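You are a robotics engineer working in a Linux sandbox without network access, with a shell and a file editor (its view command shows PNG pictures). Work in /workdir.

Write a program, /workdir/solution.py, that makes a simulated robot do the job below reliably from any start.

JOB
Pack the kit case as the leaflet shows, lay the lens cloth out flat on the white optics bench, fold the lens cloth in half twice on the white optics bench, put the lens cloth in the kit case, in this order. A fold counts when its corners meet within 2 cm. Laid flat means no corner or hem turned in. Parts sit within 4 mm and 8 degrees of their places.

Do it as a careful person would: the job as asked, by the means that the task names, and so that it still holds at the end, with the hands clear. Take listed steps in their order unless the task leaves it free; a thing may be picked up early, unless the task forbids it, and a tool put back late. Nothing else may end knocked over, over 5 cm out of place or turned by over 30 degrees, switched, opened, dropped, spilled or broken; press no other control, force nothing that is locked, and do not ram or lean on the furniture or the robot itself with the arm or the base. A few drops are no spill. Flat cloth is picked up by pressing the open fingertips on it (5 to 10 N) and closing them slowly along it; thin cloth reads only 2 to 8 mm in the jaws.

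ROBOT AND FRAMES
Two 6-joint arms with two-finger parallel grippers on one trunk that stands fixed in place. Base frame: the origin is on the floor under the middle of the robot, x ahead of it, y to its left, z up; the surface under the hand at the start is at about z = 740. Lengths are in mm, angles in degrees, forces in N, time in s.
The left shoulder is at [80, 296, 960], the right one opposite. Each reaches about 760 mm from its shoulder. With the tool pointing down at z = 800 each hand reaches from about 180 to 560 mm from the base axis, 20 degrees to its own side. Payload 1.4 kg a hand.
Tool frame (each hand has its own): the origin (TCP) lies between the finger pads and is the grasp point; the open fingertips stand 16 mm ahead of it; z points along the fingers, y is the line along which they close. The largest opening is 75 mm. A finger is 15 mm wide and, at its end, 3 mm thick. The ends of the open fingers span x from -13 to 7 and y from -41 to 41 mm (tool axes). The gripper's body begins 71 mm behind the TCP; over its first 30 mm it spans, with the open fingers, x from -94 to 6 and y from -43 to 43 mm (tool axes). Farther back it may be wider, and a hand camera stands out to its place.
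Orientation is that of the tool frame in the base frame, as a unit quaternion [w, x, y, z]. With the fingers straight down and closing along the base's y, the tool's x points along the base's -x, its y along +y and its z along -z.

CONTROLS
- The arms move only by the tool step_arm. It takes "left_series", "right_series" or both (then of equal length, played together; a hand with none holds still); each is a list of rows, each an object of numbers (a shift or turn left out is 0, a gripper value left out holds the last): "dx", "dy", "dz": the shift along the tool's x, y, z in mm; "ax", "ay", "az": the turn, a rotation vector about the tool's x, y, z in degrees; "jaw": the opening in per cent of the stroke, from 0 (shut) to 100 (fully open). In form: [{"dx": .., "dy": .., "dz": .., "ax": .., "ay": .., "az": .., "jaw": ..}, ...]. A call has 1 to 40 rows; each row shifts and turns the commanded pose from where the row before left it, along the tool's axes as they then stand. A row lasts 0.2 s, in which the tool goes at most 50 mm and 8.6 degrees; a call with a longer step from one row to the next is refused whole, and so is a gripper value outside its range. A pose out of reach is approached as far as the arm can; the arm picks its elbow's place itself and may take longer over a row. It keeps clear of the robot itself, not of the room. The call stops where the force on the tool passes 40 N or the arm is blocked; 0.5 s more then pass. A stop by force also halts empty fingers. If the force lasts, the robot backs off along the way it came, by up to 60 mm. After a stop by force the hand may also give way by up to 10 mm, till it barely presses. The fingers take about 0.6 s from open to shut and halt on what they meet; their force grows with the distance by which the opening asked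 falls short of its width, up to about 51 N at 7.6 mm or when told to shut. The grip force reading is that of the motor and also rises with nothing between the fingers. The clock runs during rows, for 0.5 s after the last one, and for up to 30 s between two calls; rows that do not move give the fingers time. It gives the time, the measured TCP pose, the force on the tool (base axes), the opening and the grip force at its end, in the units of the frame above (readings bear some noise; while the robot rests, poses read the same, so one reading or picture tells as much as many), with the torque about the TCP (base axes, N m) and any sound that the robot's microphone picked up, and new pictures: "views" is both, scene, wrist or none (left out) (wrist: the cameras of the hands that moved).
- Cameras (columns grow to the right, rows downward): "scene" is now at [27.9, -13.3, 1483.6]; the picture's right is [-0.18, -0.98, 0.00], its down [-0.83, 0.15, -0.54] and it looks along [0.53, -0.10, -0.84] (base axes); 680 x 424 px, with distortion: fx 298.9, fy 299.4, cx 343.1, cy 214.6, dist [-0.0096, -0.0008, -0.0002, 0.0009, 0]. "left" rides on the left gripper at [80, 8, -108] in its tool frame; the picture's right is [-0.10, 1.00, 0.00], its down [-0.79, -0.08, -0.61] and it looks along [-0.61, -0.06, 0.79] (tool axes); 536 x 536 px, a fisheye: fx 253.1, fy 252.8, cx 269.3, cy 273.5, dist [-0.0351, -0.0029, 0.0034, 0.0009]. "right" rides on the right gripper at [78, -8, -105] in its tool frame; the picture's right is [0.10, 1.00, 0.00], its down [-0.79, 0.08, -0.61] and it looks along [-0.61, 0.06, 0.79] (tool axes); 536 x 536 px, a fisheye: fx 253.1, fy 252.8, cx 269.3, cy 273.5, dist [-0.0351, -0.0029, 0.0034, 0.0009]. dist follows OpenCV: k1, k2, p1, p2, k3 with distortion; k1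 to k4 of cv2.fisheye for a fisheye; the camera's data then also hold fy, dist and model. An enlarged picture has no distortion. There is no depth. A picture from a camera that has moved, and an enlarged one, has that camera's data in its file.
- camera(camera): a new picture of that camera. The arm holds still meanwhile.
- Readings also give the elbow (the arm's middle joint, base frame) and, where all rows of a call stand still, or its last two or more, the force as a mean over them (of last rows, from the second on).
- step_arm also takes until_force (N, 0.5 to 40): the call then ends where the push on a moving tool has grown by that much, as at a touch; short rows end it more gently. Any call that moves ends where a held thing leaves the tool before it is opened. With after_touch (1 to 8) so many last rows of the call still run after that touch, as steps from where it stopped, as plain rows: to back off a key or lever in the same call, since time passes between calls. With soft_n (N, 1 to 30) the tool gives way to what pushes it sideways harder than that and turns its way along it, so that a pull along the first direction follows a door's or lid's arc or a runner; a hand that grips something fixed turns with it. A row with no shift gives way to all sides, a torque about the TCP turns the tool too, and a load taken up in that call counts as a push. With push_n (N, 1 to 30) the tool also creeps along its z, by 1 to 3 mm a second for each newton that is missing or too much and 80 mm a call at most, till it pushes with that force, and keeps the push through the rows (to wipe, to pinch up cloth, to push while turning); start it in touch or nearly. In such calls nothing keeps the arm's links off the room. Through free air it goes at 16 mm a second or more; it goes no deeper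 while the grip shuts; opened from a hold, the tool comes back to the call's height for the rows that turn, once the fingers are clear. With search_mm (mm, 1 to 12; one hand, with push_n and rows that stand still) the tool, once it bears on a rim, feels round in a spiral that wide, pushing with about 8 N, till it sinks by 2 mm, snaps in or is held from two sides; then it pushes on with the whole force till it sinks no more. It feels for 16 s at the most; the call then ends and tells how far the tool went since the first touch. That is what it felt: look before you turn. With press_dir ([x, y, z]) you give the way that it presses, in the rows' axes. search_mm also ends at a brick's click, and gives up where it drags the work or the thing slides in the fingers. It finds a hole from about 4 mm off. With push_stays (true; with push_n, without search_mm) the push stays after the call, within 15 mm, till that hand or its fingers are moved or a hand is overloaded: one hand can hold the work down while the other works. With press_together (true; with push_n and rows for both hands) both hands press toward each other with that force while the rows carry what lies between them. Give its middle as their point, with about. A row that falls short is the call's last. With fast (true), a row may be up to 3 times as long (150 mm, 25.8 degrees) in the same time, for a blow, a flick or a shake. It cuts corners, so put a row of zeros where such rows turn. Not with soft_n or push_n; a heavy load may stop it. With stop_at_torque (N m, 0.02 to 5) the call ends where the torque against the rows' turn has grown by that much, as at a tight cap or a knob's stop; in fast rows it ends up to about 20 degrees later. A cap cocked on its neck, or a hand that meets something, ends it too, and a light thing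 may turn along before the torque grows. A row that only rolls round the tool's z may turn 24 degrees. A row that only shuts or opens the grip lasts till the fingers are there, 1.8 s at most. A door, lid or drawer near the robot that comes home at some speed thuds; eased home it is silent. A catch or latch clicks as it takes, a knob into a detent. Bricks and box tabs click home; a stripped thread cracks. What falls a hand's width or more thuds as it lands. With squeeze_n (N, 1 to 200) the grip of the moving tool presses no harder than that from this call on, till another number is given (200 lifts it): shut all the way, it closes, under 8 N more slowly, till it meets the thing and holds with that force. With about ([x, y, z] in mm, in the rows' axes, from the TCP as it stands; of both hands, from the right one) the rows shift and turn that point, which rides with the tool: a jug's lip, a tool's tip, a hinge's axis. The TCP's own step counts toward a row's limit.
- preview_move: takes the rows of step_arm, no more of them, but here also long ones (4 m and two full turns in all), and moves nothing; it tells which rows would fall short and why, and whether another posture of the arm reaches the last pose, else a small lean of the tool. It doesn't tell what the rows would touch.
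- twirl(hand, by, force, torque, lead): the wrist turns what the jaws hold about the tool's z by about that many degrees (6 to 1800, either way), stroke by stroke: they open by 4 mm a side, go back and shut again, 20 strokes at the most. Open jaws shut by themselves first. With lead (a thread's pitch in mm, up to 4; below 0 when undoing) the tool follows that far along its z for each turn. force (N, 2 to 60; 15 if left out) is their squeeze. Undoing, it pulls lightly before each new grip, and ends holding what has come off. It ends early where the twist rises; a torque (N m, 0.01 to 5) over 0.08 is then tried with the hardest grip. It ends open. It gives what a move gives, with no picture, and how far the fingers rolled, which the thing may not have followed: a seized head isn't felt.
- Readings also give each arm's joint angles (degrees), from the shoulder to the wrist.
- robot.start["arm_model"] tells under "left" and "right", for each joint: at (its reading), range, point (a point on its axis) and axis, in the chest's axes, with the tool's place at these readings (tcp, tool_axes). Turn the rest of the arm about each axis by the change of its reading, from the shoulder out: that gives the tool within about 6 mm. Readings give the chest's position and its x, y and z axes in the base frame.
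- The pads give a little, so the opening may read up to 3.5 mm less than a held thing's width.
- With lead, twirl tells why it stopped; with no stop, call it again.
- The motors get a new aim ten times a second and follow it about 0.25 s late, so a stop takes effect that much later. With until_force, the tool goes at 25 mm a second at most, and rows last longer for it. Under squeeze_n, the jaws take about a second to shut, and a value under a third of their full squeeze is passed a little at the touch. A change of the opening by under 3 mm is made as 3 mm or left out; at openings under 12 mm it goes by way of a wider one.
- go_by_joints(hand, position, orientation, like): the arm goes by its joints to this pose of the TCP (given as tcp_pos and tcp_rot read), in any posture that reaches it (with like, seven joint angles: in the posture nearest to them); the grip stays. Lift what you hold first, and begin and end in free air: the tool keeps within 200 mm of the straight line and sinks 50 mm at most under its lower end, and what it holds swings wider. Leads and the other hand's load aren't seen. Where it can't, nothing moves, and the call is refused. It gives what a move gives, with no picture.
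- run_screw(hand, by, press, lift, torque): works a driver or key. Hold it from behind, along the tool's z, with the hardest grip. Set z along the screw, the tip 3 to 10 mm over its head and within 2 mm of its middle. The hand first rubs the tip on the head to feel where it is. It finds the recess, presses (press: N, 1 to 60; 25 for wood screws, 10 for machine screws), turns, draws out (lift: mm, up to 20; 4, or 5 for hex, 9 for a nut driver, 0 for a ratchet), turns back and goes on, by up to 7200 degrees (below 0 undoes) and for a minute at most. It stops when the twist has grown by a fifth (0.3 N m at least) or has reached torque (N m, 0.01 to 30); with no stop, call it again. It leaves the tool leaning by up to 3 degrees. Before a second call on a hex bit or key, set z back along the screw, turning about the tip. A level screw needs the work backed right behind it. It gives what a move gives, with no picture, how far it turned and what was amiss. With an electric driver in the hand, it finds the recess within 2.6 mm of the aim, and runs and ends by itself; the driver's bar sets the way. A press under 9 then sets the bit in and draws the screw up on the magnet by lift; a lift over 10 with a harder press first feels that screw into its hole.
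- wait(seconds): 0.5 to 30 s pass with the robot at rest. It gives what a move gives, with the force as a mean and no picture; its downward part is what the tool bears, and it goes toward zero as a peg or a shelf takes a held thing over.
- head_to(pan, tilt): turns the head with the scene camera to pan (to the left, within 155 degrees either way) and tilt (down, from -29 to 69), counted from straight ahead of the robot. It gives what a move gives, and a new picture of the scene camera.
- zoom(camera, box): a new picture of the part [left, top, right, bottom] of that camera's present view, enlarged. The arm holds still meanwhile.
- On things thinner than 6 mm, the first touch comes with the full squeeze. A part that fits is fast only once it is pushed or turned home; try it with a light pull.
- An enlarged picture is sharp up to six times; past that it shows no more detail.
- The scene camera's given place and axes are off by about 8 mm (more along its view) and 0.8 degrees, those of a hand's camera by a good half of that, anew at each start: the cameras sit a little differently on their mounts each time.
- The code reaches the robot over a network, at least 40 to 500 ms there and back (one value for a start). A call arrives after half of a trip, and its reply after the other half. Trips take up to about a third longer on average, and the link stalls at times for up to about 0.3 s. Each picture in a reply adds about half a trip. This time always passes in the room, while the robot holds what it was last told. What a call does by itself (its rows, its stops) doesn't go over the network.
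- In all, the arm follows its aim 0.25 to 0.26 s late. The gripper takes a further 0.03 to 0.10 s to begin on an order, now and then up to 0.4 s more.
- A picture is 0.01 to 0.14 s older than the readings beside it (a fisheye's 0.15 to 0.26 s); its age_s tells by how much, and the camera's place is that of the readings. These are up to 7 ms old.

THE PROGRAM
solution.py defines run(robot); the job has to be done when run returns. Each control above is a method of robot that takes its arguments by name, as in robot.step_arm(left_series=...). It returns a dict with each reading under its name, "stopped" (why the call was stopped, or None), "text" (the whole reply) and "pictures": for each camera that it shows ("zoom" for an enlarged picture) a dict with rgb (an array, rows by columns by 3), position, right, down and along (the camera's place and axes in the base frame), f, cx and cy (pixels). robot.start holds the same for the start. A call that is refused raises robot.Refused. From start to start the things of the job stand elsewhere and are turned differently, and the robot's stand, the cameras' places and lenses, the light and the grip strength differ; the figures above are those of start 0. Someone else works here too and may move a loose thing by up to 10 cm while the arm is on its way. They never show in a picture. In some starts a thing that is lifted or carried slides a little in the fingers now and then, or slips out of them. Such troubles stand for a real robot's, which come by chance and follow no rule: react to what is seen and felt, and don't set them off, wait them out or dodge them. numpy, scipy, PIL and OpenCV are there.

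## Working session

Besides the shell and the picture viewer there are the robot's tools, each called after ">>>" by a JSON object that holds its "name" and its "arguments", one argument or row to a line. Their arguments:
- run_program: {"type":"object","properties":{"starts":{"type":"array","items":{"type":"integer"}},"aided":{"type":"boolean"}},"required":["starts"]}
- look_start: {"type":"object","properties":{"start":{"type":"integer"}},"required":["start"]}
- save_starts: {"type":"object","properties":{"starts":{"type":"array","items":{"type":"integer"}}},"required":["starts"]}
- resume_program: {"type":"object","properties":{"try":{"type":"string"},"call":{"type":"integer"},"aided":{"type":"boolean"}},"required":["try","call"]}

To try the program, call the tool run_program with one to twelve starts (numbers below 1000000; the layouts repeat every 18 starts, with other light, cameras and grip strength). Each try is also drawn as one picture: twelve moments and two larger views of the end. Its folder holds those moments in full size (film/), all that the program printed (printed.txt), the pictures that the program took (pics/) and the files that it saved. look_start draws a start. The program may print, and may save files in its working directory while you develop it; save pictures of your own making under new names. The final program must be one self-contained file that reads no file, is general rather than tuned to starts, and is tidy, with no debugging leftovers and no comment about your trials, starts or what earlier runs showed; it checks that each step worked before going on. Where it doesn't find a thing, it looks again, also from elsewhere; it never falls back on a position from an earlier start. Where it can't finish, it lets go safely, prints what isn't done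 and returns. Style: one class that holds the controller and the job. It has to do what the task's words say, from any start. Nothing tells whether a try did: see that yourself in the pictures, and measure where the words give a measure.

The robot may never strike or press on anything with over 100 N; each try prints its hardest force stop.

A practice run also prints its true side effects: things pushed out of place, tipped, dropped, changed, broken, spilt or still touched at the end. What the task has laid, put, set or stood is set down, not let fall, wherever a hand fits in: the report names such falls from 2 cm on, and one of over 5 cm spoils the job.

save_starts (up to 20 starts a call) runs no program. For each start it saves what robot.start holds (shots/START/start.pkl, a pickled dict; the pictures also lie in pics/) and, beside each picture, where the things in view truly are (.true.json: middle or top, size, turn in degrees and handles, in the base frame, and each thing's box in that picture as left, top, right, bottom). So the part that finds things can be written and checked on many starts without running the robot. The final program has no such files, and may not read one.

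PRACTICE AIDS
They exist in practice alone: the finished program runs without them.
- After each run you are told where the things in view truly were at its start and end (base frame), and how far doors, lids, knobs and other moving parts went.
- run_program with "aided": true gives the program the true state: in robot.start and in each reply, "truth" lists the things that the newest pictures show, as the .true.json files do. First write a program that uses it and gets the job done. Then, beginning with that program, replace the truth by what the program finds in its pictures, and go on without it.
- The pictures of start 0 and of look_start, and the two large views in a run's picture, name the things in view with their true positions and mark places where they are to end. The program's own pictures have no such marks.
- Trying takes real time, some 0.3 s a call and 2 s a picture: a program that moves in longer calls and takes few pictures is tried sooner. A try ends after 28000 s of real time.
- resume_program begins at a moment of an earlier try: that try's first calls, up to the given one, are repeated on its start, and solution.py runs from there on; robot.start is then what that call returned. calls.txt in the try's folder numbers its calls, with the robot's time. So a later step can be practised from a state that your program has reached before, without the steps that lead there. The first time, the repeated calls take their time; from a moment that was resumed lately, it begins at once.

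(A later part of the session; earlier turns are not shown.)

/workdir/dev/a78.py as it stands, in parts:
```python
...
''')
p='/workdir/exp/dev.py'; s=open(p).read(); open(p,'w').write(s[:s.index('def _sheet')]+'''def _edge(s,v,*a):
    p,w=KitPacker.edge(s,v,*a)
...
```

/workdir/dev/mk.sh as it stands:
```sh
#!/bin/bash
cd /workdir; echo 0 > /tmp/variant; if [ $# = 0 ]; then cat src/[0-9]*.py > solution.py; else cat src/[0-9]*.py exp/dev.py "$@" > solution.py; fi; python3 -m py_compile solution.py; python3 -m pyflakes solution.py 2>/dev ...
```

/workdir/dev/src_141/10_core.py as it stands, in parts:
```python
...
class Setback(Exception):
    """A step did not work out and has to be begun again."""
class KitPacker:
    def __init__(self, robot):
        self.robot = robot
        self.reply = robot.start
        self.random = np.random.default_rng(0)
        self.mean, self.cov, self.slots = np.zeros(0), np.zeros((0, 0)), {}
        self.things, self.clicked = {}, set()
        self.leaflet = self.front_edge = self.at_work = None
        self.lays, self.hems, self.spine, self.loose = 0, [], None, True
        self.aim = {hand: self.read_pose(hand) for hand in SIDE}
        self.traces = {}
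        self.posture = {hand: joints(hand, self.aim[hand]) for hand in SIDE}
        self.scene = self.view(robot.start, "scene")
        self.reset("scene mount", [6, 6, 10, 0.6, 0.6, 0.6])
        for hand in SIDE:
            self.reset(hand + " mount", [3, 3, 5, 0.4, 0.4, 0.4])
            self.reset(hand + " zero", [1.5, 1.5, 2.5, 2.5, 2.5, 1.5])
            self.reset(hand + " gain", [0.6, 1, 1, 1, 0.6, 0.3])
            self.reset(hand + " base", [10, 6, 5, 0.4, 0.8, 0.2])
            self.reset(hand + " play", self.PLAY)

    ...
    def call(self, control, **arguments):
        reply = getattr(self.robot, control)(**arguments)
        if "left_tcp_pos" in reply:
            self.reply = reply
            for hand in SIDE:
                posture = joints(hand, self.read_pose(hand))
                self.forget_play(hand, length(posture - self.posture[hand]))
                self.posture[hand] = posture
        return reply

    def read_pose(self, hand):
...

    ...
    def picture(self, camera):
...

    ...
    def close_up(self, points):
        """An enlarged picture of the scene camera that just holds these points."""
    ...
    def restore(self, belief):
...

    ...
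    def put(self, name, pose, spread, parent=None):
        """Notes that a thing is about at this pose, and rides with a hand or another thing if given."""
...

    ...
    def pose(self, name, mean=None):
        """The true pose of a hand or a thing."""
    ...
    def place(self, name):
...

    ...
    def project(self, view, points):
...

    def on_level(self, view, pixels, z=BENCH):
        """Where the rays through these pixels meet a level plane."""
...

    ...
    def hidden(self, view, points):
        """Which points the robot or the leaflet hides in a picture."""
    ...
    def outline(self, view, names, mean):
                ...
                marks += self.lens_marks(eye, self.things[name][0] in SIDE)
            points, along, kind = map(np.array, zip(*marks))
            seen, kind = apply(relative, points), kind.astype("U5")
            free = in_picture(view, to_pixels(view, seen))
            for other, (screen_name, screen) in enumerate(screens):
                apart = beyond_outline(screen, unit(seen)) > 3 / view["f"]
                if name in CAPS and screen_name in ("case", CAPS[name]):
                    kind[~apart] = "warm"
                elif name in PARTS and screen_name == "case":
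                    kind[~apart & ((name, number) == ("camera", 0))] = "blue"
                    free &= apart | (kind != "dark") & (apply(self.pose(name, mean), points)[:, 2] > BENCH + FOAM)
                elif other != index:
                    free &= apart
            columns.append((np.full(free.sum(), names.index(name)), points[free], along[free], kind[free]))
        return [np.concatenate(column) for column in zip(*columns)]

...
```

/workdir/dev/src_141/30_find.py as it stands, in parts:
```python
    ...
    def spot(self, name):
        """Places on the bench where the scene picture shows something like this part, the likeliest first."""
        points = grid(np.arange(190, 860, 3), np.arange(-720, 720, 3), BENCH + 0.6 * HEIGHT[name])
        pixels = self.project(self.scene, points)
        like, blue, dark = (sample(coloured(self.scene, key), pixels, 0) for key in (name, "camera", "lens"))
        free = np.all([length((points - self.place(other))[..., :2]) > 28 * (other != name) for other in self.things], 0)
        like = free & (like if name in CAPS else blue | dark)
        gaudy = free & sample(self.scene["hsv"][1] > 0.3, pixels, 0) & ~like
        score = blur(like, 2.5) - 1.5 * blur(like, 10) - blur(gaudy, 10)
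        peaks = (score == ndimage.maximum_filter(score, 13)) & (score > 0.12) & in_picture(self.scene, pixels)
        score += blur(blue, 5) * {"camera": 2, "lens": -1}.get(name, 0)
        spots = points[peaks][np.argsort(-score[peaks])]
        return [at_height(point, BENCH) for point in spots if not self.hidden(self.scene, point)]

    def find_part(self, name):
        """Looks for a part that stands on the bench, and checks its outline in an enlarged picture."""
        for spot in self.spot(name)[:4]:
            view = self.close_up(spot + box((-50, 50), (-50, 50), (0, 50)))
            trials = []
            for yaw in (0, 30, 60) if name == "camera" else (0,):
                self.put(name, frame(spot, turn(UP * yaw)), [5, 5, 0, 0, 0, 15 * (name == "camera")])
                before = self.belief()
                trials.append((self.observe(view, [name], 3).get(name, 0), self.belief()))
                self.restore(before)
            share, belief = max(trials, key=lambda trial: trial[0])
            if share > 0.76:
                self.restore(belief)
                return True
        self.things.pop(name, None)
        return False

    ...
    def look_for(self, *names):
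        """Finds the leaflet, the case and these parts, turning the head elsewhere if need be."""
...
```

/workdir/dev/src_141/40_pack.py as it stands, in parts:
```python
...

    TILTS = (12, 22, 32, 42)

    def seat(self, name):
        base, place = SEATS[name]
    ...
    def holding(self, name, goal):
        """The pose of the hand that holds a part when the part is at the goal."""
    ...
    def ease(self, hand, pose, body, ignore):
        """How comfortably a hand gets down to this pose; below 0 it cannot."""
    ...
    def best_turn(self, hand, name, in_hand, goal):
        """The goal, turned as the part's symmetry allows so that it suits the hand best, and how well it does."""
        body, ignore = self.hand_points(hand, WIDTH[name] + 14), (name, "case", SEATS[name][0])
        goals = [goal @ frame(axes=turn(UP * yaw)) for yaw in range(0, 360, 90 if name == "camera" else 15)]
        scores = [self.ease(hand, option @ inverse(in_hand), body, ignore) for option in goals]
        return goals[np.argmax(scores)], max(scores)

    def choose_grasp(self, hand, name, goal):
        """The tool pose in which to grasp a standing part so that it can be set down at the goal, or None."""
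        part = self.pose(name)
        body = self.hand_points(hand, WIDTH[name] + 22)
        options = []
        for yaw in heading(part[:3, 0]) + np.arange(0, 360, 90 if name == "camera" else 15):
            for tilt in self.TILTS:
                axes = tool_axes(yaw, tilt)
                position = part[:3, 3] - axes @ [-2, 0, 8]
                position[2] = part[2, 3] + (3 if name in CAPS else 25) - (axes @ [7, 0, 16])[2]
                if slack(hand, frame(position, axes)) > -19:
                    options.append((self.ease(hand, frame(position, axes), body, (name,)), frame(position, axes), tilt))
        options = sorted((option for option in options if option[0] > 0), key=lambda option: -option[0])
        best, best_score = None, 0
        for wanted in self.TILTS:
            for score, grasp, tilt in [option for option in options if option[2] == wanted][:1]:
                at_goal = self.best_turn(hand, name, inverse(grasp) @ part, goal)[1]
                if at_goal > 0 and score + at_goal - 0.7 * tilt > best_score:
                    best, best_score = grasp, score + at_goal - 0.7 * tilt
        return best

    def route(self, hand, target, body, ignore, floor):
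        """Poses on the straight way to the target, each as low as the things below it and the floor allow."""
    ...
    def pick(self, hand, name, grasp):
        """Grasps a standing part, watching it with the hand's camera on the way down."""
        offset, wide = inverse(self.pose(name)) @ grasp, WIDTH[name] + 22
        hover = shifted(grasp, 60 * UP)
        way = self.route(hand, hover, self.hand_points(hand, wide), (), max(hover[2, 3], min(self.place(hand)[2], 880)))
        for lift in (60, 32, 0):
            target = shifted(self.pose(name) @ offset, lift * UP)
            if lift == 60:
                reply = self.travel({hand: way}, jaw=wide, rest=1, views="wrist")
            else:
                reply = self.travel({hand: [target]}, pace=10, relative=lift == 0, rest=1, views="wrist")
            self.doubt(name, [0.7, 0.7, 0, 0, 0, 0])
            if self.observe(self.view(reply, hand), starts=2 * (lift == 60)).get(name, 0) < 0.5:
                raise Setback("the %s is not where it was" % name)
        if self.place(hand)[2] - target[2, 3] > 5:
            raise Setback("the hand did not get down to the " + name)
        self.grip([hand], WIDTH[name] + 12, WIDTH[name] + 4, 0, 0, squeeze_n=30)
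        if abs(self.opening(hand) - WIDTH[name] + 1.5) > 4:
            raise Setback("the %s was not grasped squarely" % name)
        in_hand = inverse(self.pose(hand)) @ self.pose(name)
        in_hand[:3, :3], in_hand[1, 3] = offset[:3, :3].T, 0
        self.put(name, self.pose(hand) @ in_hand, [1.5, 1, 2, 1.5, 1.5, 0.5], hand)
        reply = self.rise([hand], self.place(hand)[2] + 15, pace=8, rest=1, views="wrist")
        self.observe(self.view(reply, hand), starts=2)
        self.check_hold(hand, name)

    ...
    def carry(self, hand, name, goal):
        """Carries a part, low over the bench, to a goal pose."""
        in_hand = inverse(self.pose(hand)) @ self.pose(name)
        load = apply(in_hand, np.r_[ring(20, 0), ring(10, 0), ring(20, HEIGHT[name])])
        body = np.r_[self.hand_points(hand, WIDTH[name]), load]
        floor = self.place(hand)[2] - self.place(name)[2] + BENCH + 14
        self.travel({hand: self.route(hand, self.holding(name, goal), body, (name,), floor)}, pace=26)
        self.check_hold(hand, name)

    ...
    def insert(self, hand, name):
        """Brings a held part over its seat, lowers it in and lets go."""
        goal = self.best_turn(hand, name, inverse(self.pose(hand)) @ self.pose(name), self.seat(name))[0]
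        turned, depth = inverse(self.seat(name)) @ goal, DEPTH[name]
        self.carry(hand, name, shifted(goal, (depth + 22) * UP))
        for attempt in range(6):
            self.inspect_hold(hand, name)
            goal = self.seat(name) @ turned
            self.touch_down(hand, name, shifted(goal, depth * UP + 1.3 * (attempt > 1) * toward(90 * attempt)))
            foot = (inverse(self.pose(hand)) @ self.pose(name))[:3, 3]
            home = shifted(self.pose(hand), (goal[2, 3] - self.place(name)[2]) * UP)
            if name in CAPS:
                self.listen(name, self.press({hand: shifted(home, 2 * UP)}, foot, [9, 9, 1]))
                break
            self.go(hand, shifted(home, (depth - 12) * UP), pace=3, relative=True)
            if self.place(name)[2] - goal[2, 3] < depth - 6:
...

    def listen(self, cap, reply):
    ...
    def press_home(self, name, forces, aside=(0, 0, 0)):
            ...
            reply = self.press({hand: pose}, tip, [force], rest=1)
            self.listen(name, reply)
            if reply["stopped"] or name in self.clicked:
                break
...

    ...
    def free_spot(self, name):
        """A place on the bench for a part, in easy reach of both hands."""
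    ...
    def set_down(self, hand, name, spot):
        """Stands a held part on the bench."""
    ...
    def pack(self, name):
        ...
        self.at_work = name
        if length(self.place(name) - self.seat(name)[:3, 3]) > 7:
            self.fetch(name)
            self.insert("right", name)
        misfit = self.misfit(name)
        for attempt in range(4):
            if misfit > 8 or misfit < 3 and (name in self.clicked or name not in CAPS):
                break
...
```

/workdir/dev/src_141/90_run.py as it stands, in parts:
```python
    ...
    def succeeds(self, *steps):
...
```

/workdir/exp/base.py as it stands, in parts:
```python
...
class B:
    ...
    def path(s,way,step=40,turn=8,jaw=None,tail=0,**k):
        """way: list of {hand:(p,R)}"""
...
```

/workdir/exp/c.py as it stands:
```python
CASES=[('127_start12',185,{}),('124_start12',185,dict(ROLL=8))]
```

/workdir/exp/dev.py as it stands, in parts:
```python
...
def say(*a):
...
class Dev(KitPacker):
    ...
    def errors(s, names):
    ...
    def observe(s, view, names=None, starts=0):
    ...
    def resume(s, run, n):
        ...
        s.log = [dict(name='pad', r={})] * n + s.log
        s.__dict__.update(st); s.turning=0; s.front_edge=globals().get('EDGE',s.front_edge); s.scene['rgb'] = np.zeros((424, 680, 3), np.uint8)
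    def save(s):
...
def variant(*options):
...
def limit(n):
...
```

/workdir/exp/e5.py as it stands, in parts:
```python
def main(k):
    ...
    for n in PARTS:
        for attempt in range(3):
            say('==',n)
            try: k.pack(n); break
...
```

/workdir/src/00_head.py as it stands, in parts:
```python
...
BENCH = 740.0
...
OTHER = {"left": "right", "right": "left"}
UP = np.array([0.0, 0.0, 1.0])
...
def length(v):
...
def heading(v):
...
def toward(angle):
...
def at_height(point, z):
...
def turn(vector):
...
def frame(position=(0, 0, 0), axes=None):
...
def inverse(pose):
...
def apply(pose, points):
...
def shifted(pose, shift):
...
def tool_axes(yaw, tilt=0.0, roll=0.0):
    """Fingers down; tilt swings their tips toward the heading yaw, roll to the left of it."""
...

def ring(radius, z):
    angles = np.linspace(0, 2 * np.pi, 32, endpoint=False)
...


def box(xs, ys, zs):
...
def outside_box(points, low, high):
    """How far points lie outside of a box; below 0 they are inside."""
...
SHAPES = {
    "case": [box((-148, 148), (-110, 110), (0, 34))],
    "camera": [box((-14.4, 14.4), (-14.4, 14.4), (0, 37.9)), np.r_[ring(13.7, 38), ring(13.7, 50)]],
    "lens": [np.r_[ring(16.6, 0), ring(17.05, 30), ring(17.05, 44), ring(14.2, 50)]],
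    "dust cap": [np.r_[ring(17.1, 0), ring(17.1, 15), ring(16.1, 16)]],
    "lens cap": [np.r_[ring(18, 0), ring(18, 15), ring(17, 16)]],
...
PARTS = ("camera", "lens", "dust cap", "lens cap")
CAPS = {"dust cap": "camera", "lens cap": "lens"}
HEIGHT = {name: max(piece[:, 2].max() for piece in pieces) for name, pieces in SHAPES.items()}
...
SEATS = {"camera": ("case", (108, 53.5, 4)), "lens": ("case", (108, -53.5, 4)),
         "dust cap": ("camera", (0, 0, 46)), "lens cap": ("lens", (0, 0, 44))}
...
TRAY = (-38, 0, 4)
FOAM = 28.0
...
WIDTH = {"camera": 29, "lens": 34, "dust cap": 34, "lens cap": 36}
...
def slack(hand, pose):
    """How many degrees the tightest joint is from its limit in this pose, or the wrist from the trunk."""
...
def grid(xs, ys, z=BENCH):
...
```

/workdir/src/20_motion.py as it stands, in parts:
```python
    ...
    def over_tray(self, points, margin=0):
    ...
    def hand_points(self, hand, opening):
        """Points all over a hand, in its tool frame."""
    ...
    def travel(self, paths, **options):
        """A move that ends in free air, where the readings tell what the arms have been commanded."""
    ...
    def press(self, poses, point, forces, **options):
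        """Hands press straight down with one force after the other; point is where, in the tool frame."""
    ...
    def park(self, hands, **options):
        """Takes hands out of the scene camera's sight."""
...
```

View /workdir/dev/m.png

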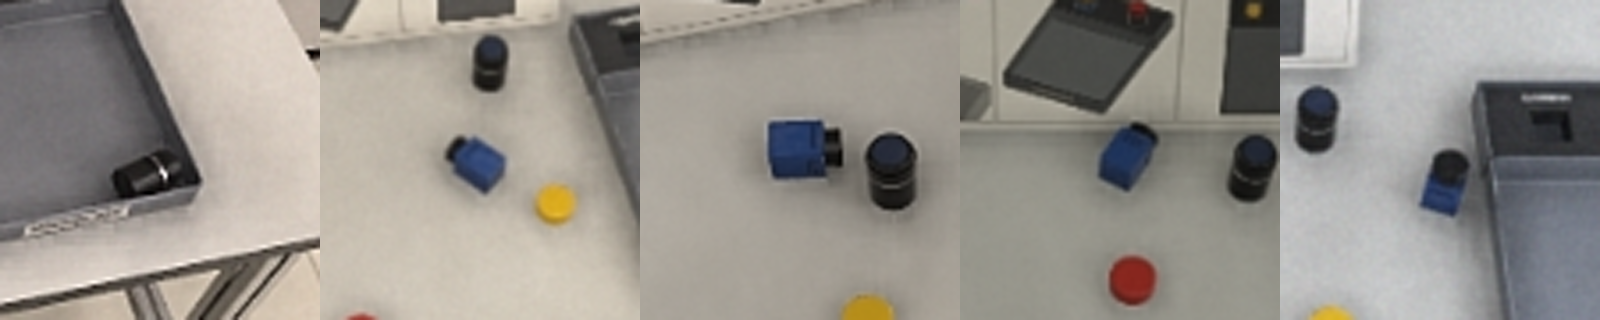

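```bash
cd /workdir && cat > /tmp/e.py <<'E'
import sys; sys.path.insert(0,'/workdir/dev'); from ed import *
M('ground','''
    def ground(self, points):
        """The places under these points: on the bench, on the tray's floor or on the foam."""
        local = apply(inverse(self.pose("case")), points)[..., :2]
        in_case = outside_box(local, *SHAPES["case"][0][[0, -1], :2]) < 0
        return points * [1, 1, 0] + (BENCH + in_case * np.where(local[..., 0] > 72, FOAM, TRAY[2]))[..., None] * UP
''')
S('"""Places on the bench where the scene','"""Places where the scene',
'''        points = grid(np.arange(190, 860, 3), np.arange(-720, 720, 3), BENCH + 0.6 * HEIGHT[name])
''','''        points = self.ground(grid(np.arange(190, 860, 3), np.arange(-720, 720, 3))) + 0.6 * HEIGHT[name] * UP
''','like = free & (like if name in CAPS else blue | dark)','like = like if name in CAPS else free & (blue | dark)',
'return [at_height(point, BENCH) for point in spots if not self.hidden(self.scene, point)]','return [point for point in spots if not self.hidden(self.scene, point)]')
M('find_part','''
    def best_guess(self, view, name, guesses):
        """Fits a part to a picture from several guesses. Gives the best share of its outline, and the belief with it."""
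        trials = []
        for guess in guesses:
            self.put(name, *guess)
            before = self.belief()
            trials.append((self.observe(view, [name], 3).get(name, 0), self.belief()))
            self.restore(before)
        return max(trials, key=lambda trial: trial[0])

    def find_part(self, name):
        """Looks for a part, standing or fallen over, and checks its outline in an enlarged picture."""
        seat = self.seat(name) if name in self.handled else None
        for spot in self.spot(name)[:4] + ([] if seat is None else [apply(seat, HEIGHT[name] * UP)]):
            foot = self.ground(spot)
            view = self.close_up(foot + box((-50, 50), (-50, 50), (0, 50)))
            guesses = [(frame(foot, turn(yaw * UP)), [5, 5, 0, 0, 0, 15 * (name == "camera")])
                       for yaw in ((0, 30, 60) if name == "camera" else (0,))]
            if seat is not None and length((foot - seat[:3, 3])[:2]) < 45:
                guesses.append((seat, [3, 3, 2, 6, 6, 1], SEATS[name][0]))
            elif self.handled and name not in CAPS:
                middle = self.on_level(view, self.project(view, spot), foot[2] + WIDTH[name] / 2)
                guesses += [(frame(middle - HEIGHT[name] / 2 * toward(yaw), tool_axes(yaw, 90)), [0, 5, 5, 12, 0, 0])
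                            for yaw in range(0, 360, 30)]
            share, belief = self.best_guess(view, name, guesses)
            if share > 0.76:
                self.restore(belief)
                return True
        self.things.pop(name, None)
        return False
''')
S('self.things, self.clicked = {}, set()','self.things, self.handled, self.clicked = {}, set(), set()',
'''                elif name in PARTS and screen_name == "case":
                    kind[~apart''','''                elif name in PARTS and screen_name == "case":
                    apart |= self.things[name][0] is None and self.over_tray(self.place(name))
                    kind[~apart''',
'''        goals = [goal @ frame(axes=turn(UP * yaw)) for yaw in range(0, 360, 90 if name == "camera" else 15)]
''','''        step = 180 if lying(goal) else 90 if name == "camera" else 15
        goals = [frame(goal[:3, 3], turn(yaw * UP) @ goal[:3, :3]) for yaw in range(0, 360, step)]
''',
'''def ring(radius, z):''','''def lying(pose):
    return pose[2, 2] < 0.7


def ring(radius, z):''',
'''        self.put(name, self.pose(hand) @ in_hand, [1.5, 1, 2, 1.5, 1.5, 0.5], hand)
''','''        self.put(name, self.pose(hand) @ in_hand, [1.5, 1, 2, 1.5, 1.5, 0.5], hand)
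        self.handled.add(name)
''','"""Grasps a standing part, watching','"""Grasps a part, watching',
'''        floor = self.place(hand)[2] - self.place(name)[2] + BENCH + 14
        self.travel({hand: self.route(hand, self.holding(name, goal), body, (name,), floor)}, pace=26)
''','''        target = self.holding(name, goal)
        floor = BENCH + 14 - (load @ target[2, :3]).min()
        self.travel({hand: self.route(hand, target, body, (name,), floor)}, pace=26)
''',
'''                self.listen(name, self.press({hand: shifted(home, 2 * UP)}, foot, [9, 9, 1]))
''','''                self.press({hand: shifted(home, [1.2, 0, 2])}, foot, [9, 9, 1])
''','''            self.listen(name, reply)
''','',
'''        if "left_tcp_pos" in reply:
''','''        if self.at_work in CAPS and any(sound in str(reply.get("heard")) for sound in ("snap", "click")):
            self.clicked.add(self.at_work)
        if "left_tcp_pos" in reply:
''')
M('listen','')
M('choose_grasp','''
    def grasps(self, name):
        """Tool poses, each with its tilt, in which the fingers fit round a part."""
        part = self.pose(name)
        if lying(part):
            yaws, tilts = heading(part[:3, 2]) + np.array([0, 180]), (-45, -20, 0, 20, 30, 40)
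        else:
            yaws, tilts = heading(part[:3, 0]) + np.arange(0, 360, 90 if name == "camera" else 15), (-8, 2, 12, 22, 32, 42)
        for yaw, tilt in itertools.product(yaws, tilts):
            axes = tool_axes(yaw, tilt)
            position = apply(part, 27 * lying(part) * UP) - axes @ [-2, 0, 8]
            if not lying(part):
                position[2] = part[2, 3] + (3 if name in CAPS else 25) - (axes @ [7, 0, 16])[2]
            yield frame(position, axes), tilt

    def choose_grasp(self, hand, name, goal):
        """The tool pose in which to grasp a part so that it can be set down at the goal, or None."""
        body, easiest = self.hand_points(hand, WIDTH[name] + 22), {}
        for grasp, tilt in self.grasps(name):
            score = self.ease(hand, grasp, body, (name,)) if slack(hand, grasp) > -19 else -1
            if score > easiest.get(tilt, [0])[0]:
                easiest[tilt] = score, grasp
        best, best_score = None, 0
        for tilt, (score, grasp) in easiest.items():
            at_goal = self.best_turn(hand, name, inverse(grasp) @ self.pose(name), goal)[1]
            if at_goal > 0 and score + at_goal - 0.7 * abs(tilt - 12) > best_score:
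                best, best_score = grasp, score + at_goal - 0.7 * abs(tilt - 12)
        return best
''')
S('''    TILTS = (12, 22, 32, 42)

''','')
M('fetch','''
    def bring_near(self, name):
        """Stands a part where the right hand gets at it well. If it lies and cannot be stood up at once, it is laid there."""
        spot, part = self.free_spot(name), self.pose(name)
        goals = [frame(spot, turn(40 * UP))]
        if lying(part):
            goals.append(frame(spot + WIDTH[name] / 2 * UP, turn((130 - heading(part[:3, 2])) * UP) @ part[:3, :3]))
        for goal, hand in itertools.product(goals, ("right", "left")):
            grasp = self.choose_grasp(hand, name, goal)
            if grasp is not None:
                self.park([OTHER[hand]])
                self.pick(hand, name, grasp)
                self.set_down(hand, name, goal)
                return self.look_for(name)
        raise Setback("no hand can grasp the " + name)

    def fetch(self, name):
        """Takes a part into the right hand, in such a way that it can go into its seat."""
        for _ in range(4):
            grasp = None if lying(self.pose(name)) else self.choose_grasp("right", name, self.seat(name))
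            if grasp is not None:
                return self.pick("right", name, grasp)
            self.bring_near(name)
        raise Setback("the right hand cannot grasp the " + name)
''')
S('''        if length(self.place(name) - self.seat(name)[:3, 3]) > 7:
''','''        if length(self.place(name) - self.seat(name)[:3, 3]) > 3 and name not in self.clicked:
''','for attempt in range(4):\n            if misfit > 8','for attempt in range(3):\n            if misfit > 5')
sub('/workdir/exp/dev.py',"s.__dict__.update(st); s.turning=0;","s.__dict__.update(st); s.turning=0; s.handled|=globals().get('HANDLED',set());")
open('/workdir/exp/dev.py','a').write('''
def _bg(s,v,name,g):
    Dev.observe,o=KitPacker.observe,Dev.observe; t=time.time(); r=KitPacker.best_guess(s,v,name,g); Dev.observe=o
    b=s.belief(); s.restore(r[1]); say('GUESS',len(s.log)-1,name,'%.2f'%r[0],s.errors([name]).get(name),'axis',s.pose(name)[:3,2].round(2),s.things[name][0],'%.0fs'%(time.time()-t)); s.restore(b); return r
Dev.best_guess=_bg
''')
E
python3 /tmp/e.py; cat > exp/e55.py <<'E'
def main(k):
    run,n,g=variant(*CASES); globals().update(g); k.resume(run,n); name=k.at_work; k.handled.add(name); limit(n+110)
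    k.traces={'right':np.zeros((2,0,3))}; k.aim['right']=k.read_pose('right')
    say('NOTE result',any(k.succeeds(k.free_hands,functools.partial(k.pack,name)) for _ in range(2)))
E
echo "CASES=[('065_start14',28,{})]" > exp/c.py; dev/mk.sh exp/e55.py exp/c.py
```

```text
(no output)
```

>>> {"name": "resume_program", "arguments": {
  "try": "065_start14",
  "call": 28,
  "aided": true
}}

```text
start 14: the program ran to its end; ended at 390 s after 110 calls; force stops 0; side effects: none; picture: runs/142_start14/film.png
truly, at the start (base frame, mm): vision camera middle [523.0, -86.0, 765.0], turned 155.0 degrees; camera lens middle [534.0, -165.0, 765.0], turned -27.0 degrees; dust cap middle [274.0, -60.0, 748.0], turned -130.0 degrees; lens cap middle [441.0, -71.0, 748.0], turned 48.0 degrees; lens cloth middle [413.0, 240.0, 760.0], its own corners [[402.0, 304.0, 741.0], [445.0, 234.0, 741.0], [469.0, 115.0, 741.0], [396.0, 145.0, 755.0]], 21% lying open; white optics bench top [505.0, -30.0, 740.0], turned -90.0 degrees; kit case top [360.0, -355.0, 744.0], turned -90.0 degrees; kit case middle [398.0, -355.0, 757.0], turned -90.0 degrees; leaflet middle [685.0, -63.0, 873.0], turned -90.0 degrees
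truly, at the end (base frame, mm): vision camera middle [345.0, 13.0, 754.0], turned -49.0 degrees; camera lens middle [535.0, -170.0, 765.0], turned -22.0 degrees; dust cap middle [274.0, -60.0, 748.0], turned -130.0 degrees; lens cap middle [441.0, -71.0, 748.0], turned 48.0 degrees; lens cloth middle [413.0, 240.0, 760.0], its own corners [[402.0, 304.0, 741.0], [445.0, 234.0, 741.0], [469.0, 115.0, 741.0], [396.0, 145.0, 755.0]], 21% lying open; white optics bench top [505.0, -30.0, 740.0], turned -90.0 degrees; kit case top [360.0, -355.0, 744.0], turned -90.0 degrees; kit case middle [398.0, -355.0, 757.0], turned -90.0 degrees
```

```bash
cd /workdir; d=$(ls -d runs/* | tail -1); grep -E "GUESS|SETB|NOTE|Error|File|squee|stopped|REACH" $d/out.txt | cut -c1-130
```

```text
NOTE variant ('065_start14', 28, {})
GUESS 34 camera 0.85 [6.8, -8.8, 0.5] axis [ 0.8 -0.5  0. ] None 4s
38 t111/25 r [559.9 -78.2 758.8] yaw -32 tilt 30 F [1 0 1] op 28.6 squee=30   
GUESS 47 camera 0.98 [7.8, -9.0, 0.5] axis [-0.7  0.8  0. ] None 4s
51 t152/61 r [356.7  -6.9 759.9] yaw -229 tilt 20 F [0 0 2] op 28.6 squee=30   
GUESS 60 camera 0.98 [8.3, -9.8, 0.5] axis [-0.7  0.8  0. ] None 3s
64 t189/91 r [356.3  -3.5 759.4] yaw -230 tilt 20 F [1 0 1] op 28.6 squee=30   
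GUESS 73 camera 0.98 [8.8, -10.4, 0.5] axis [-0.7  0.8  0. ] None 3s
77 t225/120 r [355.3  -1.  759.2] yaw -229 tilt 20 F [1 1 1] op 28.6 squee=30   
GUESS 86 camera 0.99 [8.6, -10.9, 0.5] axis [-0.6  0.8  0. ] None 3s
SETBACK Setback: the right hand cannot grasp the camera
GUESS 89 camera 0.98 [8.7, -11.5, 0.5] axis [-0.7  0.8  0. ] None 3s
93 t267/155 r [353.8  -2.7 760.2] yaw -229 tilt 20 F [1 1 2] op 28.6 squee=30   
GUESS 102 camera 0.99 [9.4, -11.5, 0.5] axis [-0.7  0.8  0. ] None 3s
106 t303/182 r [354.   -2.  760.7] yaw -229 tilt 20 F [-1  0  2] op 28.6 squee=30   
GUESS 115 camera 0.99 [7.7, -12.3, 0.5] axis [-0.7  0.8  0. ] None 3s
119 t339/210 r [355.   -3.  761.8] yaw -229 tilt 20 F [0 0 1] op 28.6 squee=30   
GUESS 128 camera 0.99 [8.4, -12.8, 0.5] axis [-0.7  0.8  0. ] None 3s
132 t375/241 r [353.7  -1.8 758.5] yaw -229 tilt 20 F [0 0 1] op 28.6 squee=30   
  File "solution.py", line 1772, in run
  File "solution.py", line 1906, in main
    say('NOTE result',any(k.succeeds(k.free_hands,functools.partial(k.pack,name)) for _ in range(2)))
  File "solution.py", line 1906, in <genexpr>
    say('NOTE result',any(k.succeeds(k.free_hands,functools.partial(k.pack,name)) for _ in range(2)))
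  File "solution.py", line 1706, in succeeds
  File "solution.py", line 1197, in pack
  File "solution.py", line 1188, in fetch
  File "solution.py", line 1179, in bring_near
  File "solution.py", line 916, in look_for
  File "solution.py", line 362, in face
  File "solution.py", line 1845, in call
    if len(s.log) > n: raise SystemError('enough')
SystemError: enough
NOTE EXC
```

```bash
cd /workdir && wc -l src/*.py && cat dev/mk.sh && cat exp/full.py && cat exp/e55.py
```

```text
  298 src/00_head.py
  379 src/10_core.py
  146 src/20_motion.py
  133 src/30_find.py
  252 src/40_pack.py
  102 src/50_see_cloth.py
  119 src/60_cloth.py
  111 src/70_spread.py
  143 src/80_fold.py
   42 src/90_run.py
 1725 total
#!/bin/bash
cd /workdir; echo 0 > /tmp/variant; if [ $# = 0 ]; then cat src/[0-9]*.py > solution.py; else cat src/[0-9]*.py exp/dev.py "$@" > solution.py; fi; python3 -m py_compile solution.py; python3 -m pyflakes solution.py 2>/dev/null | grep -v redefin | head
limit(290)
def main(k): k.do_job()
def main(k):
    run,n,g=variant(*CASES); globals().update(g); k.resume(run,n); name=k.at_work; k.handled.add(name); limit(n+110)
    k.traces={'right':np.zeros((2,0,3))}; k.aim['right']=k.read_pose('right')
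    say('NOTE result',any(k.succeeds(k.free_hands,functools.partial(k.pack,name)) for _ in range(2)))
```

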